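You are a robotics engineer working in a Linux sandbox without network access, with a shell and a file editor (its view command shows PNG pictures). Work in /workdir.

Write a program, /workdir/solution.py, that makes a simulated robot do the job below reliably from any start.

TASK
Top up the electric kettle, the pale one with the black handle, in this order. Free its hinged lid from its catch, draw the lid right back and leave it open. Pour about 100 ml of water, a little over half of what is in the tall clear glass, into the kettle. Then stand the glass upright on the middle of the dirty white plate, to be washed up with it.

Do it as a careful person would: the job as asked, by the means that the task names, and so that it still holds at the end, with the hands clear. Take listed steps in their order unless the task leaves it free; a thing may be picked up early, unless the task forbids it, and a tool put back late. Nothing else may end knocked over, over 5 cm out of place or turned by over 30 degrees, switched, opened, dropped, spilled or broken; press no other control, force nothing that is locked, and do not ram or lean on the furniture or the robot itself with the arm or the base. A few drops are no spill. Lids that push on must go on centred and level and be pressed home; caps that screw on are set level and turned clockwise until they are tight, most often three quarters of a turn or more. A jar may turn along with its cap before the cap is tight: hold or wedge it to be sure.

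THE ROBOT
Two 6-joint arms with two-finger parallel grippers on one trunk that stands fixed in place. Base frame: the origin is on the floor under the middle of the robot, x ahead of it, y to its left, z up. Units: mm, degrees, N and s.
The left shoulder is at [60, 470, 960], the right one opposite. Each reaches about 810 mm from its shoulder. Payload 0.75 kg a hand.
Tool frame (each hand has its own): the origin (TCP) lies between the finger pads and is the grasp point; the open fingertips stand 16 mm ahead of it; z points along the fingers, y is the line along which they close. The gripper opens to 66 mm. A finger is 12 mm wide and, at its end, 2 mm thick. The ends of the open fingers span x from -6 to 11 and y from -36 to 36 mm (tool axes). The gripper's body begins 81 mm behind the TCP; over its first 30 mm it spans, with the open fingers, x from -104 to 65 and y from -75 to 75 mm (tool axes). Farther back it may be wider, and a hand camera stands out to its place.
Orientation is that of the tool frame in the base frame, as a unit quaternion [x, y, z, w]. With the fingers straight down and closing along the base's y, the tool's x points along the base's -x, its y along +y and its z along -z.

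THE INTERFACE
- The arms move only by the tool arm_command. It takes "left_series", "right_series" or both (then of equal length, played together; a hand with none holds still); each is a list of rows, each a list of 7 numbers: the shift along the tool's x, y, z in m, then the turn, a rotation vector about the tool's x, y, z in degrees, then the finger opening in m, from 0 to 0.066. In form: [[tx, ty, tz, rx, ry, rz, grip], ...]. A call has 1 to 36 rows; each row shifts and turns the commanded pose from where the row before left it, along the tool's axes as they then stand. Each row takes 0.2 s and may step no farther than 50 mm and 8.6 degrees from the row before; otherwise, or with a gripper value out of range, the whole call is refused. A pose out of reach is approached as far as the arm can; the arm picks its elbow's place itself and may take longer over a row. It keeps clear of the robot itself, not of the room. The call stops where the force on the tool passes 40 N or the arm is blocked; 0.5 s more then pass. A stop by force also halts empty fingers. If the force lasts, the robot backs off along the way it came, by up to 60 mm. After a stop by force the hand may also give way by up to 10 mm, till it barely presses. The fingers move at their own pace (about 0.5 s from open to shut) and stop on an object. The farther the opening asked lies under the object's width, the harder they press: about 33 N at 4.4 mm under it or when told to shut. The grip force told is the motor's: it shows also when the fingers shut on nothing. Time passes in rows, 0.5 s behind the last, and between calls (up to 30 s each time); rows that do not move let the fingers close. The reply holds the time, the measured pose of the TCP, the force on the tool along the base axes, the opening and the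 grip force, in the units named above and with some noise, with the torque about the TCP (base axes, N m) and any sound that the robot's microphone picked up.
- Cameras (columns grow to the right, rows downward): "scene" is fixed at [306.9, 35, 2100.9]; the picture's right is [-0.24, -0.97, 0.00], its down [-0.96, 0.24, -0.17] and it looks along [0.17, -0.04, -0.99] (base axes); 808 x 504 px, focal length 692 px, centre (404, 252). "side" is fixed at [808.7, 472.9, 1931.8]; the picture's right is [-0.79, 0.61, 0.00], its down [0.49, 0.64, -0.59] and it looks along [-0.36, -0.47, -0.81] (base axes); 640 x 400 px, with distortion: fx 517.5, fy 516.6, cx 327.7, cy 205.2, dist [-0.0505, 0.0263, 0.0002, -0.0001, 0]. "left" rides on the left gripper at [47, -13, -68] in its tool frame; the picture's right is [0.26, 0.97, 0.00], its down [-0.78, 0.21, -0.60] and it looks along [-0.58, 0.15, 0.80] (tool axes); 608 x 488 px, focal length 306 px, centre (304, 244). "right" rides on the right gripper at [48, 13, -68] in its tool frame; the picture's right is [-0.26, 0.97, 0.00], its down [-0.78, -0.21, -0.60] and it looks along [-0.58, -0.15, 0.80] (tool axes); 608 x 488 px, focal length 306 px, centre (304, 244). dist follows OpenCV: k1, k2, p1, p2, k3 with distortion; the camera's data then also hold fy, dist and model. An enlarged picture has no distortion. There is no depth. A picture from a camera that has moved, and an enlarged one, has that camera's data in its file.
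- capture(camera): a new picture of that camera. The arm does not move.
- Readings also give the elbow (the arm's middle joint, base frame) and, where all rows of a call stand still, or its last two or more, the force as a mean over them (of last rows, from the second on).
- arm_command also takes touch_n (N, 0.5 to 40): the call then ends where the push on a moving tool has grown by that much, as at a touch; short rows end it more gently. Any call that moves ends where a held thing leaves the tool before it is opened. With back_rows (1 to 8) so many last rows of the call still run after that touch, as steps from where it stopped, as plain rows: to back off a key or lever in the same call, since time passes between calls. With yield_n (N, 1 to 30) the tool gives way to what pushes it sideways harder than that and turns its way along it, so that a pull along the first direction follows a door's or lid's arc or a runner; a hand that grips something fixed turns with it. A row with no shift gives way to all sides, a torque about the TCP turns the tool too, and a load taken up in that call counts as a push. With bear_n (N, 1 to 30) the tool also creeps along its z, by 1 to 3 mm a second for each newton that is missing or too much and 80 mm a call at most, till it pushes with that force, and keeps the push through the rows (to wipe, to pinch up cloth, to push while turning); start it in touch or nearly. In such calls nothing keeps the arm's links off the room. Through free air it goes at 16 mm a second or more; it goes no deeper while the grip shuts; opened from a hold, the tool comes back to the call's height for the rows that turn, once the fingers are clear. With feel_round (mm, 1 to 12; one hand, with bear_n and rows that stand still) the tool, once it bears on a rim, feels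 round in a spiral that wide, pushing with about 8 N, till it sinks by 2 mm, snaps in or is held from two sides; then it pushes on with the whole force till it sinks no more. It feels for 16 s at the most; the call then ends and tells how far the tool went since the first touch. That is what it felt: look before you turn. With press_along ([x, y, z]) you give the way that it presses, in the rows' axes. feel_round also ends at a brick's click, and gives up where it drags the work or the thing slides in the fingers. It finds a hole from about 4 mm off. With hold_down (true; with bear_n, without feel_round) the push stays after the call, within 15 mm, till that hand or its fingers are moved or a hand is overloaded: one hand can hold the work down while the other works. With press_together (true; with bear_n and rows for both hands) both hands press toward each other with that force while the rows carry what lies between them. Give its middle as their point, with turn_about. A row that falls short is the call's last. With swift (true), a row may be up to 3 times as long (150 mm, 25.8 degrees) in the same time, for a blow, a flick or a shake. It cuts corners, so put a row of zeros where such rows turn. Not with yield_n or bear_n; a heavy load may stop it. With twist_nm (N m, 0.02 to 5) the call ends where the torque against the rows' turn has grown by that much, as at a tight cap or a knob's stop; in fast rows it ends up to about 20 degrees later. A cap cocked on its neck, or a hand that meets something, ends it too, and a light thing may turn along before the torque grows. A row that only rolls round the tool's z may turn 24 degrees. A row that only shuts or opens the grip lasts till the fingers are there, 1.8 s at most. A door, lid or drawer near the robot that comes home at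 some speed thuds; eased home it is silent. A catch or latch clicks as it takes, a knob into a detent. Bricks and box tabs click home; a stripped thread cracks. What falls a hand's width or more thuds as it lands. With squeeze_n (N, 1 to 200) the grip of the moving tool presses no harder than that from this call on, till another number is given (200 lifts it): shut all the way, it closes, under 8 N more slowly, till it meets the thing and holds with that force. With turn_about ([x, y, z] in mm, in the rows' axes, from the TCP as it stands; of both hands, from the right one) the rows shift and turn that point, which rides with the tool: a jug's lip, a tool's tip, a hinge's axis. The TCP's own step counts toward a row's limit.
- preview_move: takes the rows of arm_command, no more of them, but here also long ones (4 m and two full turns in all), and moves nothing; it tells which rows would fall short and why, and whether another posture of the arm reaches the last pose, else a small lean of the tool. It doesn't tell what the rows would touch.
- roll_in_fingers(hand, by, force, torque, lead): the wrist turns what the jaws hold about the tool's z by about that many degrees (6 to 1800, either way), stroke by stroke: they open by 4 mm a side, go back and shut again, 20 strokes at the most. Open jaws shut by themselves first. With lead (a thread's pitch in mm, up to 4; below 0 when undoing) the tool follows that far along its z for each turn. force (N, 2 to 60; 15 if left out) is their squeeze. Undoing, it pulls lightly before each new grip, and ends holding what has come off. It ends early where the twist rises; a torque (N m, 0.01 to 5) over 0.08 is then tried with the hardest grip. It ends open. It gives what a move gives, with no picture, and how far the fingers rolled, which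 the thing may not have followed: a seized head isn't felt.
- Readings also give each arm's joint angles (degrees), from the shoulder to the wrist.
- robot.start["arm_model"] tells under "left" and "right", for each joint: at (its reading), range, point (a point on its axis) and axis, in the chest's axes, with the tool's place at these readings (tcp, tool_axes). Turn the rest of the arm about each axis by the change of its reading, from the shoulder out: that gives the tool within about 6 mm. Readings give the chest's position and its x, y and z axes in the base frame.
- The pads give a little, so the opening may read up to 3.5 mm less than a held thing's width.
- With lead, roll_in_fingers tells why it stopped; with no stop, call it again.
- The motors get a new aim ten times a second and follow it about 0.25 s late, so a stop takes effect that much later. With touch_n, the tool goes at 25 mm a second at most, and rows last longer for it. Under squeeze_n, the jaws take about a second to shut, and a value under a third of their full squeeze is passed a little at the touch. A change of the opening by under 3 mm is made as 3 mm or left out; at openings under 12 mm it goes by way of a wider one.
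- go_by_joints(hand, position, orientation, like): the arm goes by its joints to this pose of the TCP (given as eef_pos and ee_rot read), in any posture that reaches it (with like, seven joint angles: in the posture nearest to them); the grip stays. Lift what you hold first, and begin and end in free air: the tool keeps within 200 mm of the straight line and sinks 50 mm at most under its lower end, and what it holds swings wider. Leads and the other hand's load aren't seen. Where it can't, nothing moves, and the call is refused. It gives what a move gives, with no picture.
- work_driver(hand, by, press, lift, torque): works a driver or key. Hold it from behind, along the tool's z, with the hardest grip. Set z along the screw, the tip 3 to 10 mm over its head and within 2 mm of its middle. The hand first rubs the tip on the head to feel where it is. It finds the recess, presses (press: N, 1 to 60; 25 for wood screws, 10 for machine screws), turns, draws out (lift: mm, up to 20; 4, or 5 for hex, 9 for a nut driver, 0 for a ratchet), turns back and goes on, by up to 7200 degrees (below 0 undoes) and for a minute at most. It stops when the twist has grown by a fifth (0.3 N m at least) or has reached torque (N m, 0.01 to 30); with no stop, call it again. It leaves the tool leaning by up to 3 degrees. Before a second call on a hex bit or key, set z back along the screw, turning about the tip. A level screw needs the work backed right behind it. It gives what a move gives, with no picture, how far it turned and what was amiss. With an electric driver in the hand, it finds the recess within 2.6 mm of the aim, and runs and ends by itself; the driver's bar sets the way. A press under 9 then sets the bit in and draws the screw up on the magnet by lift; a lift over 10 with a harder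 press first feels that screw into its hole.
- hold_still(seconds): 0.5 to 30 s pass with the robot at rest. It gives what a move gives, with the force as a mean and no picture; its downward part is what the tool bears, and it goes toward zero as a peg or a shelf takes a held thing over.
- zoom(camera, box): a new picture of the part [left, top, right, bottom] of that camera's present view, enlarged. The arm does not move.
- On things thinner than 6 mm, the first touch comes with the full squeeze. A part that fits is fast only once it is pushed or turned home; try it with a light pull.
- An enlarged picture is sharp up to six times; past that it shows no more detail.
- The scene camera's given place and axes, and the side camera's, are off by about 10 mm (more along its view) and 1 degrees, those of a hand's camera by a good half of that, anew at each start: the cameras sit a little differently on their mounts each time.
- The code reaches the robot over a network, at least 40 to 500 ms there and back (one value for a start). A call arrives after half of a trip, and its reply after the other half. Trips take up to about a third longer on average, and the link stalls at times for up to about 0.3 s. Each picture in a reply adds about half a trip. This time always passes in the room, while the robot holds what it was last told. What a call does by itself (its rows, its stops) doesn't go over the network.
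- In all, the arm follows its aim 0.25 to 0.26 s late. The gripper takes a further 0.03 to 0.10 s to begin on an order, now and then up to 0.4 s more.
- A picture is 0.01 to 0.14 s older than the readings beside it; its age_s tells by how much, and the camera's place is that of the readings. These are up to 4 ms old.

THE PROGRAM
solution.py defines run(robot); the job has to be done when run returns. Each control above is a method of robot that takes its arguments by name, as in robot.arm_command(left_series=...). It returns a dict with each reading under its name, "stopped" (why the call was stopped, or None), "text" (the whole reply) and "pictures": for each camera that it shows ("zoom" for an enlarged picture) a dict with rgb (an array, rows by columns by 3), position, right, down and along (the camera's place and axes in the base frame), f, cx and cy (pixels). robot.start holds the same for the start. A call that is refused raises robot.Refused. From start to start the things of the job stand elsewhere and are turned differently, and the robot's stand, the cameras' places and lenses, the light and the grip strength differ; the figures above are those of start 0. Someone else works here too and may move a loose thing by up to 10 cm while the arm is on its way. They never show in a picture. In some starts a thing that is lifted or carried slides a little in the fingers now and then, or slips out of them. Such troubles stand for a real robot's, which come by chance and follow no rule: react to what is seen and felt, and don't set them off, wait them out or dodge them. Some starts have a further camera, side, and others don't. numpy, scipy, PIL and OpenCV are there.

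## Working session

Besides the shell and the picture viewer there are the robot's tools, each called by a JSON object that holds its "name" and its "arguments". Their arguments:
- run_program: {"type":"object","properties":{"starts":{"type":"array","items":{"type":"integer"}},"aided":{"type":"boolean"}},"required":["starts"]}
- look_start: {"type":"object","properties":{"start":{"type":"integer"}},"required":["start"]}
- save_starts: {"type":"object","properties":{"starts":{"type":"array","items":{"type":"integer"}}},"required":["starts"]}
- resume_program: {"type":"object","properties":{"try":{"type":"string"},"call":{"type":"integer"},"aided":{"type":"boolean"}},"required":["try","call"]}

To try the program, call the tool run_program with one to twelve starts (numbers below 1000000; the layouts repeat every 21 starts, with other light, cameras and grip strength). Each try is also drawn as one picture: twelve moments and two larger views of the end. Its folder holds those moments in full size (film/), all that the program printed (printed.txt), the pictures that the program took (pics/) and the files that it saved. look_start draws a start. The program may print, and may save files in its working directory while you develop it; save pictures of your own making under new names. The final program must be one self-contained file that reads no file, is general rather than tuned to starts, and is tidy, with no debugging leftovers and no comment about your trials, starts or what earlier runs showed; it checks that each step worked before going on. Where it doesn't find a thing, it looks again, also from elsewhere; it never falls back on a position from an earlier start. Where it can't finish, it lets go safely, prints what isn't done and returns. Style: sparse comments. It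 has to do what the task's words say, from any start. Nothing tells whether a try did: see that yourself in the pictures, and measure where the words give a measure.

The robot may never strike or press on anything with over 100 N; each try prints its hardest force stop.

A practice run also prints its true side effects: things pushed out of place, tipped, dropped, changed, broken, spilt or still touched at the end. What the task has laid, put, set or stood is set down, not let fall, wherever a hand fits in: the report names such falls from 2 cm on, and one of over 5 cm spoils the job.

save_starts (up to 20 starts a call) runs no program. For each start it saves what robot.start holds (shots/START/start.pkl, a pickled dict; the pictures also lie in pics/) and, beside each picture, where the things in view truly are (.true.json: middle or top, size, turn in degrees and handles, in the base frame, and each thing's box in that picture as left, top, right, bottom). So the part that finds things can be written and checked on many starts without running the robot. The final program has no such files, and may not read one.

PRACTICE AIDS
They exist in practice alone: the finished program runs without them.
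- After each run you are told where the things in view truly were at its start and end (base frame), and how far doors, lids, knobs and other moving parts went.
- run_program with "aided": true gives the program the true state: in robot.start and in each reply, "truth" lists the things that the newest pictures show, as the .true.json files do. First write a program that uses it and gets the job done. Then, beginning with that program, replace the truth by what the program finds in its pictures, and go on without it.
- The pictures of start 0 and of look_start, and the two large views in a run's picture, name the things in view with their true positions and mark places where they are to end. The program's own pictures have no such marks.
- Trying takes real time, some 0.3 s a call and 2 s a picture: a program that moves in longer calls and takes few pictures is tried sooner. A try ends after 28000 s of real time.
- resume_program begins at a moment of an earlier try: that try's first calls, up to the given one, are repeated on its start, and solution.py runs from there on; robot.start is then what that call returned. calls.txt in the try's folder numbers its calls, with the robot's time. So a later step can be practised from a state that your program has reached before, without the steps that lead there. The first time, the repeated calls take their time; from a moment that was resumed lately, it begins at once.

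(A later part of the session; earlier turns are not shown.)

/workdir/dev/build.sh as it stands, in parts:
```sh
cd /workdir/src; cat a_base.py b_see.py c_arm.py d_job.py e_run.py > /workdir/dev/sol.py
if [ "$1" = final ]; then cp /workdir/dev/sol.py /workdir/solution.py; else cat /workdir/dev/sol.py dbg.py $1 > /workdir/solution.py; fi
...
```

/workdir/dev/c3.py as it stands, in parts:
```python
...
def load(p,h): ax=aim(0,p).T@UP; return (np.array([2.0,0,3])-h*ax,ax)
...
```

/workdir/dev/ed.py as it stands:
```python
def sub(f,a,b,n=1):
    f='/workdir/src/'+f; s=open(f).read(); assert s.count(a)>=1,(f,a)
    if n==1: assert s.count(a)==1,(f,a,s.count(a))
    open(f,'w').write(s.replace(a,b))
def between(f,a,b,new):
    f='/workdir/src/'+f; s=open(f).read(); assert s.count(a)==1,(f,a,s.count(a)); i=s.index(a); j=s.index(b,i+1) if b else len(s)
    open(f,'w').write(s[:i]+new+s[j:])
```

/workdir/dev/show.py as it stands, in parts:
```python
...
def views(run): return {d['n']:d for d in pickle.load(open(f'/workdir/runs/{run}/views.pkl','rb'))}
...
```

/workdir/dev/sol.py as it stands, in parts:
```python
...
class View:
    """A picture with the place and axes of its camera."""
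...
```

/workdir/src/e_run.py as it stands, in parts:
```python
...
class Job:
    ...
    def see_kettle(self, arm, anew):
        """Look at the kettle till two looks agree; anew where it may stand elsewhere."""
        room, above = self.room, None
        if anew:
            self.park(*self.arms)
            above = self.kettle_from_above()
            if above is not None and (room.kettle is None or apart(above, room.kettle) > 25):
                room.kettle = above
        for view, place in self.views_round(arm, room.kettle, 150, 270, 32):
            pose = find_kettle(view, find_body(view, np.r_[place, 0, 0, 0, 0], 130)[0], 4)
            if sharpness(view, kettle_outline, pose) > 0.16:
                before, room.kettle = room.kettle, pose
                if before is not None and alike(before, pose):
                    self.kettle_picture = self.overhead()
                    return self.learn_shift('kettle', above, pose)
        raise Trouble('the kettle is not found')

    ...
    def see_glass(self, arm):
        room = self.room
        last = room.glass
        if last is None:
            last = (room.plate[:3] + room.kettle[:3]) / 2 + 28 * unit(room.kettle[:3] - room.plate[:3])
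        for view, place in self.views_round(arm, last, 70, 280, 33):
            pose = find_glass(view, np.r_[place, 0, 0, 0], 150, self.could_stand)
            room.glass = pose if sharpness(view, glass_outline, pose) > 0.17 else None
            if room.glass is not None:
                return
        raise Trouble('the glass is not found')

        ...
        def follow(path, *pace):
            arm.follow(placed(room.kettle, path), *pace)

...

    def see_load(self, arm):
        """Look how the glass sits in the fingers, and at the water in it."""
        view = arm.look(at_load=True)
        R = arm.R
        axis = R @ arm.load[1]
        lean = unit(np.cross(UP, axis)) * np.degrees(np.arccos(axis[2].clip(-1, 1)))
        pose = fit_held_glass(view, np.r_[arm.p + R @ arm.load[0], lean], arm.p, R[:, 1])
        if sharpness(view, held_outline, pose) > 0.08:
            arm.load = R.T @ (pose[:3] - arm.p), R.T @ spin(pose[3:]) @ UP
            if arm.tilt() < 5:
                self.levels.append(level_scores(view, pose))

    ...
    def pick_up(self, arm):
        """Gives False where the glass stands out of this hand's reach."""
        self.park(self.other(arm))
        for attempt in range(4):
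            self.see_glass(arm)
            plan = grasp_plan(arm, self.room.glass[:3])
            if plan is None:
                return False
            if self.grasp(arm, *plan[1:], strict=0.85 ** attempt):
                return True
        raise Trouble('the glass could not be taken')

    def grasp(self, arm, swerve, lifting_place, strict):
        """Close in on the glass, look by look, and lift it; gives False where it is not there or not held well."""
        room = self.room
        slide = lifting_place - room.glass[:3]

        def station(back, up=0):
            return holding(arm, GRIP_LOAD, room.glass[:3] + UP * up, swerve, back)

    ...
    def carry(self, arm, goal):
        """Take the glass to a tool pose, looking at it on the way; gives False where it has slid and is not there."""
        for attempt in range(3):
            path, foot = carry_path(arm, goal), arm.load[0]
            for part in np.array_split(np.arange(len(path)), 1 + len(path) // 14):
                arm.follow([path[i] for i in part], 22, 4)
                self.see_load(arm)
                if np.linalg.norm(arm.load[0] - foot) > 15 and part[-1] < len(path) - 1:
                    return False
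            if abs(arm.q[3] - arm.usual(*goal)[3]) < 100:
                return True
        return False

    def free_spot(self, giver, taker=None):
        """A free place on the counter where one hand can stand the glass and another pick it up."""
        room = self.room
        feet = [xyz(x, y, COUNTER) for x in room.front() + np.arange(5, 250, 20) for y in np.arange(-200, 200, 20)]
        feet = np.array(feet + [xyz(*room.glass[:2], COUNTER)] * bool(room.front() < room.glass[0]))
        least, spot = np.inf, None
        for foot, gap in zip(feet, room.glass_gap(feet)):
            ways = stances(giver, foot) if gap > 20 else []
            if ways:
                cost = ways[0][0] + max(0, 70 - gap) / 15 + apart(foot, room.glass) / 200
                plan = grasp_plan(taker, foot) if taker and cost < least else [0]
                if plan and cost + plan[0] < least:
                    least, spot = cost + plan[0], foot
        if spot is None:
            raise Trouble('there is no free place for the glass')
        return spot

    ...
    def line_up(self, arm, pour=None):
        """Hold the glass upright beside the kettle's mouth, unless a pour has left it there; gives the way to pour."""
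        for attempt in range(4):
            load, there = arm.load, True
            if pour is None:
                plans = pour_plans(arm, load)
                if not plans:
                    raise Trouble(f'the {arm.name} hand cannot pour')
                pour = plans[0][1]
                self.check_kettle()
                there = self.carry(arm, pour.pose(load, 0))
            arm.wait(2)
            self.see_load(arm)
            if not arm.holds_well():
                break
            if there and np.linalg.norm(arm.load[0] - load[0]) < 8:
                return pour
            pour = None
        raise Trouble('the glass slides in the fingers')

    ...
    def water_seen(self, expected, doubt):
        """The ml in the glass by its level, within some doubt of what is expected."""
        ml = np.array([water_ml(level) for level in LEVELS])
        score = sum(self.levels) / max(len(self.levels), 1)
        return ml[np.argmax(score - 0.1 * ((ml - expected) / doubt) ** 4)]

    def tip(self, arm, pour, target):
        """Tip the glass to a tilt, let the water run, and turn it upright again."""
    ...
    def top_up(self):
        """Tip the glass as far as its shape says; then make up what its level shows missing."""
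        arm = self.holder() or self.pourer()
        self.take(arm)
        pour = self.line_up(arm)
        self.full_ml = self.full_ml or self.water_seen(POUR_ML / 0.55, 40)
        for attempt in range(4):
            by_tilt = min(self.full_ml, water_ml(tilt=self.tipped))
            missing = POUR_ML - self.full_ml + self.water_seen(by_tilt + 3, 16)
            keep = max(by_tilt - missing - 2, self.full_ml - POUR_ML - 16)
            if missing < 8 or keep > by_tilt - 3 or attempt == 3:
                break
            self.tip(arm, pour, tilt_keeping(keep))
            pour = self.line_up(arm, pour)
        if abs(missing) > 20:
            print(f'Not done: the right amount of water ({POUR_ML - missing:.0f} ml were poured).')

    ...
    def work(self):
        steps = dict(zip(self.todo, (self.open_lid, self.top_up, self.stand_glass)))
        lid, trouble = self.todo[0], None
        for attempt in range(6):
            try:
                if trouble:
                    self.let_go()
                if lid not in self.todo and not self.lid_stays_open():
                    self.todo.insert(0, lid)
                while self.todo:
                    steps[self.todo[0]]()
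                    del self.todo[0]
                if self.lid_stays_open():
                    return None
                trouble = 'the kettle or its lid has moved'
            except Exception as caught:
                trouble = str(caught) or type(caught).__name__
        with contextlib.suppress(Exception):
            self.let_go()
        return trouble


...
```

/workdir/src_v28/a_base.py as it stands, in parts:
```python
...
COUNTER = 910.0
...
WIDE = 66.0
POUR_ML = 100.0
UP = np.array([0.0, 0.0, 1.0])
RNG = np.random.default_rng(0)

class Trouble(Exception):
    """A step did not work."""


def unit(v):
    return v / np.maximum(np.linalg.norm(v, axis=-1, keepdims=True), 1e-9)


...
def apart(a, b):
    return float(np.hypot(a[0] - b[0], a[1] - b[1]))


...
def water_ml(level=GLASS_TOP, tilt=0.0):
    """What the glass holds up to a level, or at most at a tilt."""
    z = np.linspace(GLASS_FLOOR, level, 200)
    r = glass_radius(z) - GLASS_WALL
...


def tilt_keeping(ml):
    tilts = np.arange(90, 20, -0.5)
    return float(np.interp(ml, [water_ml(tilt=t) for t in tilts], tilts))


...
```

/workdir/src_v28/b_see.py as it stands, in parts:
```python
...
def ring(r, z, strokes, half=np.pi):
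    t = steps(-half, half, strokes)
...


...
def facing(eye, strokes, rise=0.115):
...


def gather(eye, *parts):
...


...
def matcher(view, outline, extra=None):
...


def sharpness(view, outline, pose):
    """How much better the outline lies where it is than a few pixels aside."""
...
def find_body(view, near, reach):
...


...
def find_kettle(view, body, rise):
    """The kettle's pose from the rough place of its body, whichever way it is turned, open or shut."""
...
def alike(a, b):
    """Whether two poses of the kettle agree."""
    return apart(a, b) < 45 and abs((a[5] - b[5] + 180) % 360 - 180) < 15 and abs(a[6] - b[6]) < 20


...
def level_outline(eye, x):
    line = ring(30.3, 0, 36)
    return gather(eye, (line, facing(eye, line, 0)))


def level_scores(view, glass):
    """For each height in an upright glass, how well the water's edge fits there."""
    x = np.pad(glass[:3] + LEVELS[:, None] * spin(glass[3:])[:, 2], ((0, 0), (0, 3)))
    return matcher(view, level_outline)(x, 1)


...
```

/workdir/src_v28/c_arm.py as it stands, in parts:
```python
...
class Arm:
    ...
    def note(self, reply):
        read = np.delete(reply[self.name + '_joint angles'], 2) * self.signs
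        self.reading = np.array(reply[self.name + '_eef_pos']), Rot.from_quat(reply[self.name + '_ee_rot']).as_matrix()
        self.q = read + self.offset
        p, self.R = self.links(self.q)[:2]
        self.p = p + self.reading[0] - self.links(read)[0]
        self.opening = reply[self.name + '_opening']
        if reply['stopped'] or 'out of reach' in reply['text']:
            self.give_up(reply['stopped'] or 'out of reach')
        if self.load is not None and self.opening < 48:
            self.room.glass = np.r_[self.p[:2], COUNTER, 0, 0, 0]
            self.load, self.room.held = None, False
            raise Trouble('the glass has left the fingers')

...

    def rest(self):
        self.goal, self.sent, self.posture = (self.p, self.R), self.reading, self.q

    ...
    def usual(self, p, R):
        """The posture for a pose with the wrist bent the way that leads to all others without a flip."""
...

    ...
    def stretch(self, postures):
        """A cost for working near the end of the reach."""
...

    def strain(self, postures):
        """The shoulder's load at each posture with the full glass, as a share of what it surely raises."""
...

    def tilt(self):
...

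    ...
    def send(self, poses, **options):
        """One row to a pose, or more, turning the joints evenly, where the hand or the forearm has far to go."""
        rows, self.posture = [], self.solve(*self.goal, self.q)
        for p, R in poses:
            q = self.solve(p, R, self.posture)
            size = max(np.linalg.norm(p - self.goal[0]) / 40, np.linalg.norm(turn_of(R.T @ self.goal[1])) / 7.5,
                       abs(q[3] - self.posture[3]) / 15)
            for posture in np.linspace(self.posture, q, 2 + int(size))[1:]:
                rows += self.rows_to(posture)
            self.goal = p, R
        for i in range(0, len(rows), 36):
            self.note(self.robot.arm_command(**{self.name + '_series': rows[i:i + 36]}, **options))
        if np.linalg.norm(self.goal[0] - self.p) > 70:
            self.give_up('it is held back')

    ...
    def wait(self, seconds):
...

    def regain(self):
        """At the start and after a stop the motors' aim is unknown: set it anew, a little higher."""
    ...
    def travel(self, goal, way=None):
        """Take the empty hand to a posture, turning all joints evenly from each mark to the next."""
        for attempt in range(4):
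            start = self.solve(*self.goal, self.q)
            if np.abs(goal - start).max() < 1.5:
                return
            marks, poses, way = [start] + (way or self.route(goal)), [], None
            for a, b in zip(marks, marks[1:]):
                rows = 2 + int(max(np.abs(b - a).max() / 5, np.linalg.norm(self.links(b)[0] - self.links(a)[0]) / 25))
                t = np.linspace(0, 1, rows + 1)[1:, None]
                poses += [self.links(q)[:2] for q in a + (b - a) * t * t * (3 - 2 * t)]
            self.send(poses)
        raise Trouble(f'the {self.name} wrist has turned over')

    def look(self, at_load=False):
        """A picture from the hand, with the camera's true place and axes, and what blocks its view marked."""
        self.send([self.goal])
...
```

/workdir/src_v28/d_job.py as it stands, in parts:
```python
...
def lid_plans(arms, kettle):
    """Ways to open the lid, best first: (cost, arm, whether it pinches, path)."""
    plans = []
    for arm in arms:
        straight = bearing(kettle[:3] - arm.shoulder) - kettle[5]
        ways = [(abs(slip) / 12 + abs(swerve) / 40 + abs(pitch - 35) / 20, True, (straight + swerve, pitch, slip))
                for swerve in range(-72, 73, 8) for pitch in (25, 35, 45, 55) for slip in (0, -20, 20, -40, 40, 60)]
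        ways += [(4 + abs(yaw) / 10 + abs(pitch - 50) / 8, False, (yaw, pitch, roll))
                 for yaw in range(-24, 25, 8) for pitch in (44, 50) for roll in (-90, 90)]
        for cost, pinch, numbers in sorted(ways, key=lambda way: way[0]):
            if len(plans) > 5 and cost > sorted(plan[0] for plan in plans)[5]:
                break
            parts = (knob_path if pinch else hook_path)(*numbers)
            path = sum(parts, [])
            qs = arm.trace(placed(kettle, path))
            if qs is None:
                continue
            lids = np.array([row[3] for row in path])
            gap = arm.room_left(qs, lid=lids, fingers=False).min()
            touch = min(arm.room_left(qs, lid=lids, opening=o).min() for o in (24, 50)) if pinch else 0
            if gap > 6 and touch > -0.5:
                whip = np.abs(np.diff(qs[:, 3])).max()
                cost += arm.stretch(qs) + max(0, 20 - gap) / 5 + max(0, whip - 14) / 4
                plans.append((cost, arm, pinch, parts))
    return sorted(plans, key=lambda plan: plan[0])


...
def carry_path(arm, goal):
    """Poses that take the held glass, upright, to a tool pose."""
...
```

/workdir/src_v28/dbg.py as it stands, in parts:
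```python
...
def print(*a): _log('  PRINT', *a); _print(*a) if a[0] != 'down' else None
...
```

```bash
cd /workdir; python3 - <<'E'
import sys; sys.path.insert(0,'/workdir/dev')
from ed import *
sub('a_base.py','''    """A step did not work."""
''','''    """A step did not work."""


class Short(Trouble):
    """An arm fell short of a pose without meeting anything."""
''')
sub('a_base.py','''POUR_ML = 100.0
''','''POUR_ML = 100.0
CLINGING_ML = 6.0   # stays in the tipped glass beyond what its shape holds
''')
sub('a_base.py','''def tilt_keeping(ml):
    tilts = np.arange(90, 20, -0.5)
    return float(np.interp(ml, [water_ml(tilt=t) for t in tilts], tilts))''','''def kept_at(tilt):
    return water_ml(tilt=tilt) + CLINGING_ML


def tilt_keeping(ml):
    tilts = np.arange(90, 20, -0.5)
    return float(np.interp(ml, [kept_at(t) for t in tilts], tilts))''')
sub('b_see.py','''    line = ring(30.3, 0, 36)
    return gather(eye, (line, facing(eye, line, 0)))''','''    near, far = ring(29.3, 0, 36), ring(28.3, 0, 36)
    return gather(eye, (near, facing(eye, near, 0)), (far, ~facing(eye, far, 0) & (eye[:, 2:] > 0)))''')
sub('b_see.py','''    return matcher(view, level_outline)(x, 1)''','''    return ndi.gaussian_filter1d(matcher(view, level_outline)(x, 1), 2)''')
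sub('b_see.py','apart(a, b) < 45 and abs((a[5] - b[5] + 180) % 360 - 180) < 15','apart(a, b) < 20 and abs((a[5] - b[5] + 180) % 360 - 180) < 12')

between('c_arm.py',"        if reply['stopped'] or 'out of reach' in reply['text']:","    def rest(self):",'''        stopped = reply['stopped'] or ''
        if self.load is not None and (self.opening < 48 or 'left the tool' in stopped):
            self.room.glass = np.r_[self.p[:2], COUNTER, 0, 0, 0]
            self.load, self.room.held = None, False
            self.give_up(Trouble('the glass has left the fingers'))
        if stopped:
            self.give_up(Trouble(f'the {self.name} arm {stopped}'))
        if 'out of reach' in reply['text']:
            self.give_up(Short(f'the {self.name} arm fell short'))

    def give_up(self, trouble):
        self.rest()
        self.lost = True
        raise trouble

''')
sub('c_arm.py',"self.give_up('it is held back')","self.give_up(Trouble(f'the {self.name} arm is held back'))")
sub('c_arm.py','''            self.send(poses)
        raise Trouble(f'the {self.name} wrist has turned over')''','''            try:
                self.send(poses)
            except Short:
                self.regain()
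        raise Trouble(f'the {self.name} arm does not come to its posture')''')
sub('c_arm.py','''        """Take the empty hand to a posture, turning all joints evenly from each mark to the next."""
        for attempt in range(4):''','''        """Take the empty hand to a posture, turning all joints evenly from each mark to the next."""
        for attempt in range(5):''')
sub('d_job.py','''                whip = np.abs(np.diff(qs[:, 3])).max()
                cost += arm.stretch(qs) + max(0, 20 - gap) / 5 + max(0, whip - 14) / 4
''','''                whip, bend = np.abs(np.diff(qs[:, 3])).max(), np.abs(qs[:, 4]).min()
                cost += arm.stretch(qs) + max(0, 20 - gap) / 5 + max(0, whip - 14) / 4 + max(0, 16 - bend) / 3
''')

sub('e_run.py','''            pose = find_kettle(view, find_body(view, np.r_[place, 0, 0, 0, 0], 130)[0], 4)
            if sharpness(view, kettle_outline, pose) > 0.16:''','''            bodies = [find_body(view, np.r_[place, 0, 0, 0, 0], 130)[0]]
            if room.kettle is not None and apart(bodies[0], room.kettle) > 8:
                bodies.append(np.pad(room.kettle[:3], (0, 4)))
            poses = [find_kettle(view, body, 4) for body in bodies]
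            sharp, pose = max(((sharpness(view, kettle_outline, pose), pose) for pose in poses), key=lambda fit: fit[0])
            if sharp > 0.19:''')
sub('e_run.py','''            if room.glass is not None:
                return
        raise Trouble('the glass is not found')''','''            if room.glass is not None:
                return self.levels.append(level_scores(view, pose))
        raise Trouble('the glass is not found')''')
sub('e_run.py','''    def see_load(self, arm):
        """Look how the glass sits in the fingers, and at the water in it."""''','''    def see_load(self, arm, water=False):
        """Look how the glass sits in the fingers, and maybe at the water in it."""''')
sub('e_run.py','''            if arm.tilt() < 5:
                self.levels.append''','''            if water:
                self.levels.append''')
between('e_run.py','''        for attempt in range(3):
            path, foot = carry_path''','''    def free_spot''','''        for attempt in range(4):
            path, foot = carry_path(arm, goal), arm.load[0]
            try:
                for part in np.array_split(np.arange(len(path)), 1 + len(path) // 14):
                    arm.follow([path[i] for i in part], 10 if arm.strain([arm.q])[0] > 0.95 else 22, 4)
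                    self.see_load(arm)
                    if np.linalg.norm(arm.load[0] - foot) > 15 and part[-1] < len(path) - 1:
                        return False
            except Short:
                arm.regain()
                continue
            if abs(arm.q[3] - arm.usual(*goal)[3]) < 100:
                return True
        return False

''')
sub('e_run.py','''            arm.wait(2)
            self.see_load(arm)''','''            arm.wait(2)
            self.see_load(arm, water=self.tipped > 0)''')
between('e_run.py','''        pour = self.line_up(arm)
        self.full_ml''','''        if abs(missing) > 20''','''        self.full_ml = self.full_ml or self.water_seen(POUR_ML / 0.55, 40)
        pour, wanted = self.line_up(arm), self.full_ml - POUR_ML
        for attempt in range(4):
            by_tilt = min(self.full_ml, kept_at(self.tipped))
            missing = self.water_seen(by_tilt, 16) - wanted if self.tipped else POUR_ML
            keep = max(by_tilt - missing, wanted - 12)
            if missing < 10 or keep > by_tilt - 3 or attempt == 3:
                break
            self.tip(arm, pour, tilt_keeping(keep))
            pour = self.line_up(arm, pour)
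''')
sub('e_run.py',"for attempt in range(6):\n            try:\n                if trouble:","for attempt in range(8):\n            try:\n                if trouble:")
E
grep -n "give_up" src/*.py; sed -n '/def water_seen/,/def plate_middle/p' src/e_run.py; sh dev/build.sh
```

```text
src/c_arm.py:123:            self.give_up(Trouble('the glass has left the fingers'))
src/c_arm.py:125:            self.give_up(Trouble(f'the {self.name} arm {stopped}'))
src/c_arm.py:127:            self.give_up(Short(f'the {self.name} arm fell short'))
src/c_arm.py:129:    def give_up(self, trouble):
src/c_arm.py:259:            self.give_up(Trouble(f'the {self.name} arm is held back'))
    def water_seen(self, expected, doubt):
        """The ml in the glass by its level, within some doubt of what is expected."""
        ml = np.array([water_ml(level) for level in LEVELS])
        score = sum(self.levels) / max(len(self.levels), 1)
        return ml[np.argmax(score - 0.1 * ((ml - expected) / doubt) ** 4)]

    def tip(self, arm, pour, target):
        """Tip the glass to a tilt, let the water run, and turn it upright again."""
        brim = min(max(tilt_keeping(self.full_ml), self.tipped), target) - 7
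        self.check_kettle()
        try:
            arm.follow(pour.path(arm.load, 0, brim), 15, 4)
            self.see_load(arm)
            arm.follow([pour.pose(arm.load, brim)], 10)
            arm.settle()
            tilt = target - 1.5 + np.clip(brim - arm.tilt(), -3, 3)
            arm.follow(pour.path(arm.load, brim, tilt), 5, 0.7)
            for _ in range(3):
                more = min(target - arm.tilt(), 3)
                if more < 0.3:
                    break
                arm.follow(pour.path(arm.load, tilt, tilt + more), 5, 0.5)
                tilt += more
            arm.wait(4)
        finally:
            if arm.load is not None:
                self.tipped, self.levels = max(self.tipped, arm.tilt()), []
                if arm.tilt() > brim:
                    arm.follow(pour.path(arm.load, arm.tilt(), brim)[1:], 10, 2.5)
                    arm.wait(1)
                arm.follow(pour.path(arm.load, min(arm.tilt(), brim), 0), 15, 4)

    def top_up(self):
        """Tip the glass as far as its shape says; then make up what its level shows missing."""
        arm = self.holder() or self.pourer()
        self.take(arm)
        self.full_ml = self.full_ml or self.water_seen(POUR_ML / 0.55, 40)
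        pour, wanted = self.line_up(arm), self.full_ml - POUR_ML
        for attempt in range(4):
            by_tilt = min(self.full_ml, kept_at(self.tipped))
            missing = self.water_seen(by_tilt, 16) - wanted if self.tipped else POUR_ML
            keep = max(by_tilt - missing, wanted - 12)
            if missing < 10 or keep > by_tilt - 3 or attempt == 3:
                break
            self.tip(arm, pour, tilt_keeping(keep))
            pour = self.line_up(arm, pour)
        if abs(missing) > 20:
            print(f'Not done: the right amount of water ({POUR_ML - missing:.0f} ml were poured).')

    # ---- the plate

    def plate_middle(self):
```

{"name": "run_program", "arguments": {"starts": [1012,1013,1014,1015,1016,1017,1018,1019,1020,1021,1022,1023]}}

```text
start 1012: the program ran to its end; ended at 417 s after 199 calls; force stops 0; side effects: none; picture: runs/030_start1012/film.png
truly, at the start (base frame, mm): kettle lid middle [411.0, 102.0, 1109.0], turned to -0.0 degrees (shut 0.0, open 82.0); tall glass middle [438.0, -144.0, 985.0], turned 158.0 degrees; electric kettle middle [428.0, 79.0, 1008.0], turned -53.0 degrees; plate top [430.0, -370.0, 916.0], turned -90.0 degrees; dinner plate middle [430.0, -370.0, 922.0], turned -90.0 degrees; dial middle [570.0, 570.0, 958.0], turned to 0.0 degrees (shut 0.0, open 355.0); dish brush middle [560.0, -555.0, 930.0], turned -82.0 degrees; kitchen timer middle [570.0, 570.0, 927.0], turned -65.0 degrees; fork middle [625.0, -555.0, 921.0], turned -87.0 degrees; cutlery drawer middle [489.0, -468.0, 774.0], slid to 0.0 (shut 0.0, open 420.0)
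truly, at the end (base frame, mm): kettle lid middle [442.0, 61.0, 1166.0], turned to 81.8 degrees (shut 0.0, open 82.0); tall glass middle [428.0, -372.0, 991.0], turned 92.0 degrees; electric kettle middle [428.0, 78.0, 1008.0], turned -54.0 degrees; dinner plate middle [430.0, -370.0, 922.0], turned -90.0 degrees; dial middle [570.0, 570.0, 958.0], turned to 0.0 degrees (shut 0.0, open 355.0); dish brush middle [560.0, -555.0, 930.0], turned -82.0 degrees; kitchen timer middle [570.0, 570.0, 927.0], turned -65.0 degrees; fork middle [625.0, -555.0, 921.0], turned -87.0 degrees
truly, parts that move: kettle lid turns from 0 (shut) to 82 (open) degrees: -0 at the start, -0 to 82 on the way, 81.8 at the end; dial turns from 0 (shut) to 355 (open) degrees: 0 at the start, 0 to 0 on the way, 0 at the end; cutlery drawer slides from 0 (shut) to 420 (open) mm: 0 at the start, 0 to 0 on the way, 0 at the end; kettle switch turns from 0 (shut) to 14 (open) degrees: -0 at the start, -0 to -0 on the way, 0 at the end
swing_lid:l grasp:l 177ml tip:l 64ml(t77.9 m72) set_down:l grasp:r set_down:r

start 1013: the program ran to its end; ended at 373 s after 182 calls; force stops 0; side effects: none; picture: runs/030_start1013/film.png
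truly, at the start (base frame, mm): kettle lid middle [505.0, 238.0, 1109.0], turned to -0.0 degrees (shut 0.0, open 82.0); tall glass middle [623.0, -15.0, 985.0], turned -67.0 degrees; electric kettle middle [533.0, 241.0, 1008.0], turned 8.0 degrees; plate top [530.0, -270.0, 916.0], turned -90.0 degrees; dinner plate middle [530.0, -270.0, 922.0], turned -90.0 degrees; dish brush middle [660.0, -455.0, 930.0], turned -82.0 degrees
truly, at the end (base frame, mm): kettle lid middle [555.0, 245.0, 1166.0], turned to 82.0 degrees (shut 0.0, open 82.0); tall glass middle [529.0, -272.0, 991.0], turned -125.0 degrees; electric kettle middle [534.0, 241.0, 1008.0], turned 8.0 degrees; plate top [530.0, -270.0, 916.0], turned -90.0 degrees; dinner plate middle [530.0, -270.0, 922.0], turned -90.0 degrees; dish brush middle [660.0, -455.0, 930.0], turned -82.0 degrees
truly, parts that move: kettle lid turns from 0 (shut) to 82 (open) degrees: -0 at the start, -0 to 82 on the way, 82 at the end; kettle switch turns from 0 (shut) to 14 (open) degrees: -0 at the start, -0 to -0 on the way, 0 at the end; cutlery drawer slides from 0 (shut) to 420 (open) mm: 0 at the start, 0 to 0 on the way, 0 at the end
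swing_lid:l grasp:l 176ml tip:l 72ml(t78.3 m69) TROUBLE the left arm fell short set_down:l grasp:r set_down:r

start 1014: the program ran to its end; ended at 475 s after 182 calls; force stops 0; side effects: none; picture: runs/030_start1014/film.png
truly, at the start (base frame, mm): kettle lid middle [569.0, 190.0, 1109.0], turned to -0.0 degrees (shut 0.0, open 82.0); tall glass middle [557.0, -41.0, 985.0], turned 82.0 degrees; electric kettle middle [563.0, 218.0, 1008.0], turned 102.0 degrees; plate top [530.0, -270.0, 916.0], turned -90.0 degrees; dinner plate middle [530.0, -270.0, 922.0], turned -90.0 degrees; dish brush middle [660.0, -455.0, 930.0], turned -82.0 degrees
truly, at the end (base frame, mm): kettle lid middle [559.0, 240.0, 1166.0], turned to 81.9 degrees (shut 0.0, open 82.0); tall glass middle [528.0, -271.0, 991.0], turned 40.0 degrees; electric kettle middle [564.0, 219.0, 1008.0], turned 101.0 degrees; plate top [530.0, -270.0, 916.0], turned -90.0 degrees; dinner plate middle [530.0, -270.0, 922.0], turned -90.0 degrees; dish brush middle [660.0, -455.0, 930.0], turned -82.0 degrees
truly, parts that move: kettle lid turns from 0 (shut) to 82 (open) degrees: -0 at the start, -0 to 82 on the way, 81.9 at the end; kettle switch turns from 0 (shut) to 14 (open) degrees: -0 at the start, -0 to -0 on the way, 0 at the end; dial turns from 0 (shut) to 355 (open) degrees: 0 at the start, 0 to 0 on the way, 0 at the end
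swing_lid:l grasp:l 176ml tip:l 78ml(t78.0 m71) set_down:l grasp:r set_down:r

start 1015: the program ran to its end; ended at 350 s after 157 calls; force stops 0; side effects: none; picture: runs/030_start1015/film.png
truly, at the start (base frame, mm): kettle lid middle [367.0, 38.0, 1109.0], turned to -0.0 degrees (shut 0.0, open 82.0); tall glass middle [519.0, -167.0, 985.0], turned 144.0 degrees; electric kettle middle [390.0, 54.0, 1008.0], turned 37.0 degrees; plate top [430.0, -370.0, 916.0], turned -90.0 degrees; dinner plate middle [430.0, -370.0, 922.0], turned -90.0 degrees; dial middle [570.0, 570.0, 958.0], turned to 0.0 degrees (shut 0.0, open 355.0); dish brush middle [560.0, -555.0, 930.0], turned -82.0 degrees; kitchen timer middle [570.0, 570.0, 927.0], turned -65.0 degrees; fork middle [625.0, -555.0, 921.0], turned -87.0 degrees; cutlery drawer middle [489.0, -468.0, 774.0], slid to 0.0 (shut 0.0, open 420.0)
truly, at the end (base frame, mm): kettle lid middle [405.0, 67.0, 1166.0], turned to 81.9 degrees (shut 0.0, open 82.0); tall glass middle [426.0, -372.0, 991.0], turned 102.0 degrees; electric kettle middle [388.0, 54.0, 1008.0], turned 38.0 degrees; plate top [430.0, -370.0, 916.0], turned -90.0 degrees; dinner plate middle [430.0, -370.0, 922.0], turned -90.0 degrees; dial middle [570.0, 570.0, 958.0], turned to 0.0 degrees (shut 0.0, open 355.0); kitchen timer middle [570.0, 570.0, 927.0], turned -65.0 degrees; dish brush middle [560.0, -555.0, 930.0], turned -82.0 degrees; fork middle [625.0, -555.0, 921.0], turned -87.0 degrees
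truly, parts that move: kettle lid turns from 0 (shut) to 82 (open) degrees: -0 at the start, -0 to 82 on the way, 81.9 at the end; dial turns from 0 (shut) to 355 (open) degrees: 0 at the start, 0 to 0 on the way, 0 at the end; cutlery drawer slides from 0 (shut) to 420 (open) mm: 0 at the start, 0 to 0 on the way, 0 at the end; kettle switch turns from 0 (shut) to 14 (open) degrees: -0 at the start, -0 to -0 on the way, 0 at the end
swing_lid:l grasp:r 177ml tip:r 68ml(t78.4 m67) set_down:r

start 1016: the program ran to its end; ended at 416 s after 188 calls; force stops 0; side effects: none; picture: runs/030_start1016/film.png
truly, at the start (base frame, mm): kettle lid middle [403.0, 176.0, 1109.0], turned to -0.0 degrees (shut 0.0, open 82.0); tall glass middle [429.0, -13.0, 985.0], turned -7.0 degrees; electric kettle middle [431.0, 182.0, 1008.0], turned 14.0 degrees; plate top [430.0, -270.0, 916.0], turned -90.0 degrees; dinner plate middle [430.0, -270.0, 922.0], turned -90.0 degrees; dish brush middle [560.0, -455.0, 930.0], turned -82.0 degrees; dial middle [570.0, 670.0, 958.0], turned to 0.0 degrees (shut 0.0, open 355.0); kitchen timer middle [570.0, 670.0, 927.0], turned -65.0 degrees; fork middle [625.0, -455.0, 921.0], turned -87.0 degrees
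truly, at the end (base frame, mm): kettle lid middle [453.0, 186.0, 1166.0], turned to 81.9 degrees (shut 0.0, open 82.0); tall glass middle [429.0, -272.0, 991.0], turned -79.0 degrees; electric kettle middle [432.0, 180.0, 1008.0], turned 13.0 degrees; plate top [430.0, -270.0, 916.0], turned -90.0 degrees; dish brush middle [560.0, -455.0, 930.0], turned -82.0 degrees; dinner plate middle [430.0, -270.0, 922.0], turned -90.0 degrees; dial middle [570.0, 670.0, 958.0], turned to 0.0 degrees (shut 0.0, open 355.0); kitchen timer middle [570.0, 670.0, 927.0], turned -65.0 degrees; fork middle [625.0, -455.0, 921.0], turned -87.0 degrees
truly, parts that move: kettle lid turns from 0 (shut) to 82 (open) degrees: -0 at the start, -0 to 82 on the way, 81.9 at the end; dial turns from 0 (shut) to 355 (open) degrees: 0 at the start, 0 to 0 on the way, 0 at the end; kettle switch turns from 0 (shut) to 14 (open) degrees: -0 at the start, -0 to -0 on the way, 0 at the end
swing_lid:l grasp:l 175ml tip:l 68ml(t78.2 m70) set_down:l TROUBLE the left arm has no free way TROUBLE the left arm has no free way grasp:r set_down:r

start 1017: the program ran to its end; ended at 436 s after 190 calls; force stops 0; side effects: none; picture: runs/030_start1017/film.png
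truly, at the start (base frame, mm): kettle lid middle [604.0, 325.0, 1109.0], turned to -0.0 degrees (shut 0.0, open 82.0); tall glass middle [536.0, 29.0, 985.0], turned 172.0 degrees; electric kettle middle [606.0, 353.0, 1008.0], turned 86.0 degrees; plate top [480.0, -220.0, 916.0], turned -90.0 degrees; dinner plate middle [480.0, -220.0, 922.0], turned -90.0 degrees; dish brush middle [610.0, -405.0, 930.0], turned -82.0 degrees; fork middle [675.0, -405.0, 921.0], turned -87.0 degrees
truly, at the end (base frame, mm): kettle lid middle [606.0, 373.0, 1166.0], turned to 82.0 degrees (shut 0.0, open 82.0); tall glass middle [481.0, -219.0, 991.0], turned 156.0 degrees; electric kettle middle [605.0, 351.0, 1008.0], turned 86.0 degrees; plate top [480.0, -220.0, 916.0], turned -90.0 degrees; dish brush middle [610.0, -405.0, 930.0], turned -82.0 degrees; dinner plate middle [480.0, -220.0, 922.0], turned -90.0 degrees
truly, parts that move: kettle lid turns from 0 (shut) to 82 (open) degrees: -0 at the start, -0 to 82 on the way, 82 at the end; kettle switch turns from 0 (shut) to 14 (open) degrees: -0 at the start, -0 to -0 on the way, 0 at the end; dial turns from 0 (shut) to 355 (open) degrees: 0 at the start, 0 to 0 on the way, 0 at the end
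swing_lid:l grasp:l 177ml tip:l 76ml(t78.2 m69) set_down:l grasp:r set_down:r

start 1018: the program ran to its end; ended at 495 s after 235 calls; force stops 0; side effects: none; picture: runs/030_start1018/film.png
truly, at the start (base frame, mm): kettle lid middle [366.0, 103.0, 1109.0], turned to -0.0 degrees (shut 0.0, open 82.0); tall glass middle [409.0, -119.0, 985.0], turned -71.0 degrees; electric kettle middle [338.0, 103.0, 1008.0], turned -178.0 degrees; plate top [430.0, -370.0, 916.0], turned -90.0 degrees; dinner plate middle [430.0, -370.0, 922.0], turned -90.0 degrees; dial middle [570.0, 570.0, 958.0], turned to 0.0 degrees (shut 0.0, open 355.0); kettle switch middle [310.0, 199.0, 932.0], turned to -0.0 degrees (shut 0.0, open 14.0); dish brush middle [560.0, -555.0, 930.0], turned -82.0 degrees; kitchen timer middle [570.0, 570.0, 927.0], turned -65.0 degrees; fork middle [625.0, -555.0, 921.0], turned -87.0 degrees; cutlery drawer middle [489.0, -468.0, 774.0], slid to 0.0 (shut 0.0, open 420.0)
truly, at the end (base frame, mm): kettle lid middle [316.0, 101.0, 1166.0], turned to 82.0 degrees (shut 0.0, open 82.0); tall glass middle [430.0, -373.0, 991.0], turned -15.0 degrees; electric kettle middle [338.0, 104.0, 1008.0], turned -175.0 degrees; plate top [430.0, -370.0, 916.0], turned -90.0 degrees; dinner plate middle [430.0, -370.0, 922.0], turned -90.0 degrees; dial middle [570.0, 570.0, 958.0], turned to 0.0 degrees (shut 0.0, open 355.0); dish brush middle [560.0, -555.0, 930.0], turned -82.0 degrees; kitchen timer middle [570.0, 570.0, 927.0], turned -65.0 degrees; kettle switch middle [306.0, 198.0, 932.0], turned to 0.0 degrees (shut 0.0, open 14.0); fork middle [625.0, -555.0, 921.0], turned -87.0 degrees
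truly, parts that move: kettle lid turns from 0 (shut) to 82 (open) degrees: -0 at the start, -0 to 82 on the way, 82 at the end; dial turns from 0 (shut) to 355 (open) degrees: 0 at the start, 0 to 0 on the way, 0 at the end; kettle switch turns from 0 (shut) to 14 (open) degrees: -0 at the start, -0 to -0 on the way, 0 at the end; cutlery drawer slides from 0 (shut) to 420 (open) mm: 0 at the start, 0 to 0 on the way, 0 at the end
swing_lid:l grasp:r set_down:r grasp:l 176ml tip:l 63ml(t78.4 m68) set_down:l TROUBLE the left arm has no free way grasp:r set_down:r

start 1019: the program ran to its end; ended at 757 s after 352 calls; force stops 0; side effects: none; picture: runs/030_start1019/film.png
truly, at the start (base frame, mm): kettle lid middle [563.0, 280.0, 1109.0], turned to -0.0 degrees (shut 0.0, open 82.0); tall glass middle [616.0, 0.0, 985.0], turned -135.0 degrees; electric kettle middle [589.0, 269.0, 1008.0], turned -22.0 degrees; plate top [580.0, -220.0, 916.0], turned -90.0 degrees; dinner plate middle [580.0, -220.0, 922.0], turned -90.0 degrees
truly, at the end (base frame, mm): kettle lid middle [613.0, 261.0, 1166.0], turned to 81.9 degrees (shut 0.0, open 82.0); tall glass middle [579.0, -224.0, 991.0], turned -174.0 degrees; electric kettle middle [592.0, 268.0, 1008.0], turned -22.0 degrees; plate top [580.0, -220.0, 916.0], turned -90.0 degrees
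truly, parts that move: kettle lid turns from 0 (shut) to 82 (open) degrees: -0 at the start, -0 to 82 on the way, 81.9 at the end; kettle switch turns from 0 (shut) to 14 (open) degrees: -0 at the start, -0 to -0 on the way, 0 at the end; dial turns from 0 (shut) to 355 (open) degrees: 0 at the start, 0 to 0 on the way, 0 at the end
swing_lid:l grasp:l 175ml TROUBLE the glass has left the fingers grasp:l TROUBLE the glass slides in the fingers set_down:l grasp:l! grasp:l! grasp:l tip:l 68ml(t78.3 m69) set_down:l grasp:r set_down:r

start 1020: the program ran to its end; ended at 424 s after 187 calls; force stops 0; side effects: none; picture: runs/030_start1020/film.png
truly, at the start (base frame, mm): kettle lid middle [612.0, 308.0, 1109.0], turned to -0.0 degrees (shut 0.0, open 82.0); tall glass middle [558.0, -77.0, 985.0], turned -49.0 degrees; electric kettle middle [613.0, 336.0, 1008.0], turned 90.0 degrees; plate top [530.0, -270.0, 916.0], turned -90.0 degrees; dinner plate middle [530.0, -270.0, 922.0], turned -90.0 degrees; dish brush middle [660.0, -455.0, 930.0], turned -82.0 degrees
truly, at the end (base frame, mm): kettle lid middle [611.0, 357.0, 1166.0], turned to 81.8 degrees (shut 0.0, open 82.0); tall glass middle [530.0, -272.0, 991.0], turned -70.0 degrees; electric kettle middle [612.0, 335.0, 1008.0], turned 89.0 degrees; plate top [530.0, -270.0, 916.0], turned -90.0 degrees; dinner plate middle [530.0, -270.0, 922.0], turned -90.0 degrees; dish brush middle [660.0, -455.0, 930.0], turned -82.0 degrees
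truly, parts that move: kettle lid turns from 0 (shut) to 82 (open) degrees: -0 at the start, -0 to 82 on the way, 81.8 at the end; cutlery drawer slides from 0 (shut) to 420 (open) mm: 0 at the start, 0 to 0 on the way, 0 at the end; kettle switch turns from 0 (shut) to 14 (open) degrees: -0 at the start, -0 to -0 on the way, -0 at the end; dial turns from 0 (shut) to 355 (open) degrees: 0 at the start, 0 to 0 on the way, 0 at the end
swing_lid:l grasp:l 179ml tip:l 75ml(t77.8 m73) set_down:l grasp:r set_down:r

start 1021: the program ran to its end; ended at 473 s after 200 calls; force stops 0; side effects: none; picture: runs/030_start1021/film.png
truly, at the start (base frame, mm): kettle lid middle [557.0, 201.0, 1109.0], turned to -0.0 degrees (shut 0.0, open 82.0); tall glass middle [578.0, 3.0, 985.0], turned 148.0 degrees; electric kettle middle [531.0, 212.0, 1008.0], turned 159.0 degrees; plate top [530.0, -270.0, 916.0], turned -90.0 degrees; kettle switch middle [544.0, 310.0, 932.0], turned to -0.0 degrees (shut 0.0, open 14.0); dinner plate middle [530.0, -270.0, 922.0], turned -90.0 degrees; dish brush middle [660.0, -455.0, 930.0], turned -82.0 degrees
truly, at the end (base frame, mm): kettle lid middle [509.0, 221.0, 1166.0], turned to 81.8 degrees (shut 0.0, open 82.0); tall glass middle [530.0, -273.0, 991.0], turned 77.0 degrees; electric kettle middle [529.0, 213.0, 1008.0], turned 158.0 degrees; plate top [530.0, -270.0, 916.0], turned -90.0 degrees; kettle switch middle [543.0, 312.0, 932.0], turned to 0.0 degrees (shut 0.0, open 14.0); dinner plate middle [530.0, -270.0, 922.0], turned -90.0 degrees; dish brush middle [660.0, -455.0, 930.0], turned -82.0 degrees
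truly, parts that move: kettle lid turns from 0 (shut) to 82 (open) degrees: -0 at the start, -0 to 82 on the way, 81.8 at the end; kettle switch turns from 0 (shut) to 14 (open) degrees: -0 at the start, -0 to -0 on the way, 0 at the end; cutlery drawer slides from 0 (shut) to 420 (open) mm: 0 at the start, 0 to 0 on the way, 0 at the end; dial turns from 0 (shut) to 355 (open) degrees: 0 at the start, 0 to 0 on the way, 0 at the end
swing_lid:l grasp:l 177ml tip:l 68ml(t78.3 m68) set_down:l grasp:r set_down:r

start 1022: the program ran to its end; ended at 675 s after 288 calls; force stops 0; side effects: none; picture: runs/030_start1022/film.png
truly, at the start (base frame, mm): kettle lid middle [565.0, 278.0, 1109.0], turned to -0.0 degrees (shut 0.0, open 82.0); tall glass middle [645.0, -33.0, 985.0], turned 136.0 degrees; electric kettle middle [537.0, 285.0, 1008.0], turned 168.0 degrees; plate top [530.0, -270.0, 916.0], turned -90.0 degrees; kettle switch middle [534.0, 384.0, 932.0], turned to -0.0 degrees (shut 0.0, open 14.0); dinner plate middle [530.0, -270.0, 922.0], turned -90.0 degrees; dish brush middle [660.0, -455.0, 930.0], turned -82.0 degrees
truly, at the end (base frame, mm): kettle lid middle [514.0, 290.0, 1166.0], turned to 81.8 degrees (shut 0.0, open 82.0); tall glass middle [530.0, -271.0, 991.0], turned 114.0 degrees; electric kettle middle [535.0, 286.0, 1008.0], turned 168.0 degrees; plate top [530.0, -270.0, 916.0], turned -90.0 degrees; dinner plate middle [530.0, -270.0, 922.0], turned -90.0 degrees; dish brush middle [660.0, -455.0, 930.0], turned -82.0 degrees
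truly, parts that move: kettle lid turns from 0 (shut) to 82 (open) degrees: -0 at the start, -0 to 82 on the way, 81.8 at the end; kettle switch turns from 0 (shut) to 14 (open) degrees: -0 at the start, -0 to -0 on the way, 0 at the end; cutlery drawer slides from 0 (shut) to 420 (open) mm: 0 at the start, 0 to 0 on the way, 0 at the end; dial turns from 0 (shut) to 355 (open) degrees: 0 at the start, 0 to 0 on the way, 0 at the end
swing_lid:l grasp:r! grasp:r set_down:r grasp:l 178ml tip:l 67ml(t78.3 m69) set_down:l grasp:r set_down:r

start 1023: the program ran to its end; ended at 300 s after 152 calls; force stops 0; side effects: none; picture: runs/030_start1023/film.png
truly, at the start (base frame, mm): kettle lid middle [409.0, 105.0, 1109.0], turned to -0.0 degrees (shut 0.0, open 82.0); tall glass middle [487.0, -61.0, 985.0], turned -113.0 degrees; electric kettle middle [425.0, 128.0, 1008.0], turned 57.0 degrees; plate top [430.0, -270.0, 916.0], turned -90.0 degrees; dinner plate middle [430.0, -270.0, 922.0], turned -90.0 degrees; dish brush middle [560.0, -455.0, 930.0], turned -82.0 degrees; dial middle [570.0, 670.0, 958.0], turned to 0.0 degrees (shut 0.0, open 355.0); fork middle [625.0, -455.0, 921.0], turned -87.0 degrees; kitchen timer middle [570.0, 670.0, 927.0], turned -65.0 degrees; cutlery drawer middle [489.0, -369.0, 774.0], slid to 0.0 (shut 0.0, open 420.0)
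truly, at the end (base frame, mm): kettle lid middle [435.0, 144.0, 1166.0], turned to 82.0 degrees (shut 0.0, open 82.0); tall glass middle [426.0, -271.0, 991.0], turned -158.0 degrees; electric kettle middle [423.0, 125.0, 1008.0], turned 56.0 degrees; plate top [430.0, -270.0, 916.0], turned -90.0 degrees; dish brush middle [560.0, -455.0, 930.0], turned -82.0 degrees; dinner plate middle [430.0, -270.0, 922.0], turned -90.0 degrees; fork middle [625.0, -455.0, 921.0], turned -87.0 degrees
truly, parts that move: kettle lid turns from 0 (shut) to 82 (open) degrees: -0 at the start, -0 to 82 on the way, 82 at the end; dial turns from 0 (shut) to 355 (open) degrees: 0 at the start, 0 to 0 on the way, 0 at the end; cutlery drawer slides from 0 (shut) to 420 (open) mm: 0 at the start, 0 to 0 on the way, 0 at the end; kettle switch turns from 0 (shut) to 14 (open) degrees: -0 at the start, -0 to -0 on the way, 0 at the end
swing_lid:l grasp:r 177ml tip:r 76ml(t77.8 m73) set_down:r
```

```bash
cd /workdir; cp -r src src_v30; cat > dev/ml.py <<'E'
import sys,glob,pickle; sys.path.insert(0,'/workdir/dev')
import numpy as np, cv2
from sol import *
def view(r):
    v=View(dict(rgb=cv2.imdecode(r['png'],1),f=r['f'],cx=r['centre'][0],cy=r['centre'][1],position=r['eye'],right=r['axes'][:,0],down=r['axes'][:,1],along=r['axes'][:,2]))
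    v.clear=np.unpackbits(r['clear'])[:v.clear.size].reshape(v.clear.shape).astype(np.float32); return v
if __name__=='__main__':
  for d in sorted(glob.glob(f'/workdir/runs/{sys.argv[1]}_*')):
    L=pickle.load(open(d+'/views.pkl','rb')); o=[]
    for r in L:
        if r['name']=='level_outline':
            m=f"{water_ml(r['pose'][2]-r['glass'][2]):.0f}"
            o.append(m if np.linalg.norm(r['eye']-r['glass'][:3])>150 else f'[{m}]')
    print(d[-12:],*o)
E
python3 dev/ml.py 030; grep -B8 -A14 "SHORT" runs/030_start1013/log.txt | cut -c1-200
```

```text
30_start1012 177 176 [63] 81 77
30_start1013 177 175 [72] 82 81
30_start1014 176 177 [78] 83 82
30_start1015 179 177 [68] 77
30_start1016 175 175 [68] 74 69
30_start1017 176 177 [76] 81 79
30_start1018 177 177 174 [63] 72 70
30_start1019 177 175 173 174 173 173 [68] 77 76
30_start1020 178 186 [75] 84 81
30_start1021 177 177 [68] 82 81
30_start1022 178 178 178 177 [67] [67] 84 81
30_start1023 177 177 [75] 76
  -> follow ('left', ([-56.7,  11. ,  84.9,  70.5,  27.4, -75.5]), ([-0.6, -1.8, -1.5]))
  #53 look left q [-56.7  11.   84.9  70.5  27.4 -75.4]
  #54 held_outline [ 458.2   23.4 1096.6   -0.9    1.5   -0. ] sharp 0.17 
  -> see_load [(([-2.3,  0.5,  4.9]), ([-55.8,   1.3, -13.2]), 60.2)]
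  -> follow ('left', ([-50.3,  16.5,  71.8,   1.3,  16.3,  -1.1]), ([ 0.2, -1. , -0.5]))
  #55 look left q [-50.3  16.5  71.9   1.3  16.3  -1.1]
  #56 held_outline [ 470.8  -21.1 1120.1    0.3    0.2   -0. ] sharp 0.16 
  -> see_load [(([-0.6,  1. ,  5.4]), ([-55.5,   0.2, -14.2]), 60.2)]
  SHORT ["left hand out of reach, approached as far as the arm can: row 6 (row 6: the arm can't take that pose from this posture; short by 18.0 mm and 0.0 degrees)"]
  TROUBLE in follow the left arm fell short
  -> regain ('left', ([-50.1,  18. ,  83.4,   4.2,   3.5,  -3.8]), ([-0.1, -0.1, -4.5]))
  -> follow ('left', ([-50.2,  22.9,  93.2,   0.4, -11.5,   0.2]), ([-0.9, -0.3,  2.6]))
  #57 look left q [-50.2  23.   93.3   0.5 -11.6   0.2]
  #58 held_outline [469.2 -19.8 958.3   0.5   0.3   0. ] sharp 0.13 
  -> see_load [(([1.6, 0.7, 5.8]), ([-55.6,   0.5, -14. ]), 60.2)]
  -> follow ('left', ([-50.2,  25.5,  95.6,  -0.7, -16.5,   1.1]), ([0.5, 0.4, 2.6]))
  -> settle ('left', ([-50.2,  25.5,  95.6,  -0.7, -16.5,   1.1]), ([0.5, 0.4, 2.6]), ([ 0.2, -0.5,  0.1]), 'lead', ([-1.2, 10.6,  4.3]))
  -> follow ('left', ([-50.2,  27.4,  96.6,   0.2, -20. ,   0.4]), ([-0.4, -0.4,  6.3]))
  -> set_grip 66.0
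  -> follow ('left', ([-50.3,  20.6, 108.4,   0.1, -24.5,   0.7]), ([-0.7, -0.3, -1.9]))
  -> follow ('left', ([-50.1,   7.8, 123.6,  -0. , -27.2,   0.8]), ([ 0.6, -0. , -1.5]))
pick_up right
  -> travel ('left', ([ -0.1, -44.1, 112.1,   0.3,  45.1,  -0.4]), ([-1.1,  0.2, -0.7]))
```

```bash
cd /workdir; for r in 1016 1018; do echo == $r; grep -B9 -A16 -m1 "TROUBLE" runs/030_start$r/log.txt | cut -c1-180; done
```

```text
== 1016
  #53 held_outline [354.3 -39.3 963.3  -0.5   0.5  -0. ] sharp 0.12 
  -> see_load [(([0.6, 0.1, 8.6]), ([-55.3,   0.3, -14.9]), 61.2)]
  -> follow ('left', ([ -68.4,   19.4,  105. ,  122.4,   29.8, -134. ]), ([-1.1, -0.6,  3.9]))
  -> settle ('left', ([ -68.4,   19.8,  105.1,  123.3,   30.1, -135. ]), ([-0.8, -0.7, -0.1]), ([-0.5, -0.5,  0.5]), 'lead', ([ 2.2, 12.4,  5.9]))
  -> follow ('left', ([ -68.4,   21.2,  106. ,  126.9,   31.8, -139.1]), ([-0.7,  0.1,  8.1]))
  -> set_grip 66.0
  -> follow ('left', ([ -70.9,   14.6,  116.1,  128.4,   34.4, -141.7]), ([-1.1,  0.5,  0.7]))
  -> follow ('left', ([ -75.3,    2.1,  129.5,  126.5,   36.6, -141.4]), ([-0.7, -0. ,  0.4]))
pick_up right
  TROUBLE in travel the left arm has no free way
  TROUBLE in pick_up the left arm has no free way
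  TROUBLE in take the left arm has no free way
  TROUBLE in stand_glass the left arm has no free way
let_go
  -> set_grip 66.0
  -> set_grip 66.0
  TROUBLE in travel the left arm has no free way
  TROUBLE in let_go the left arm has no free way
let_go
  -> set_grip 66.0
  -> set_grip 66.0
  -> travel ('left', ([  0. , -43.7, 111.5,  -0.2,  45.4,   0.1]), ([ 0.3, -0.5,  0.8]))
  -> travel ('right', ([  0.3, -44.9, 112.2,  -0.5,  45.6,   0.5]), ([-5.3, -0.1,  0.3]))
  likeness 0.99
stand_glass
take right
== 1018
  #81 held_outline [ 330.4 -140.8  962.5    0.1   -0.    -0. ] sharp 0.13 
  -> see_load [(([2.2, 0.1, 4.3]), ([-55.7,  -0.6, -13.6]), 60.2)]
  -> follow ('left', ([ -77.4,   37.4,   74.8,   94.6,   39.5, -109.1]), ([-1. , -2.5,  3.8]))
  -> settle ('left', ([ -77.4,   37.4,   75.6,   95.2,   39.5, -109.7]), ([-1.5, -0.8, -1.5]), ([-0.3, -0.7,  0.2]), 'lead', ([ 0.6, 11.5, 10.4]))
  -> follow ('left', ([ -77.3,   38.3,   76.5,   98.5,   40. , -113.3]), ([-0.6, -0.4,  8.7]))
  -> set_grip 66.0
  -> follow ('left', ([ -80. ,   31.7,   88. ,  102.4,   41.5, -119.5]), ([ 1.7, -0.9, -0.6]))
  -> follow ('left', ([ -84.9,   19.9,  104. ,  105.7,   44. , -125.4]), ([ 0.5, -1.1,  0. ]))
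pick_up right
  TROUBLE in travel the left arm has no free way
  TROUBLE in pick_up the left arm has no free way
  TROUBLE in take the left arm has no free way
  TROUBLE in stand_glass the left arm has no free way
let_go
  -> set_grip 66.0
  -> set_grip 66.0
  -> travel ('left', ([ -0.9, -43.9, 112.1,   1.5,  44.9,  -1.4]), ([ 0. , -1.4, -1.5]))
  -> travel ('right', ([  0.7, -44.8, 112.5,  -1.5,  45. ,   1.3]), ([-4.6, -0.3, -0.1]))
  likeness 0.99
stand_glass
take right
pick_up right
  -> travel ('left', ([ -0.9, -43.9, 112.1,   1.5,  44.9,  -1.4]), ([ 0. , -1.4, -1.5]))
see_glass right
  -> travel ('right', ([ 50.8, -41.5, 124.9,  -0.4,  55.9,   0.5]), ([ 0.4, -0.5, -1.2]))
  #82 look right q [ 50.9 -41.5 124.9  -0.4  55.9   0.5]
```

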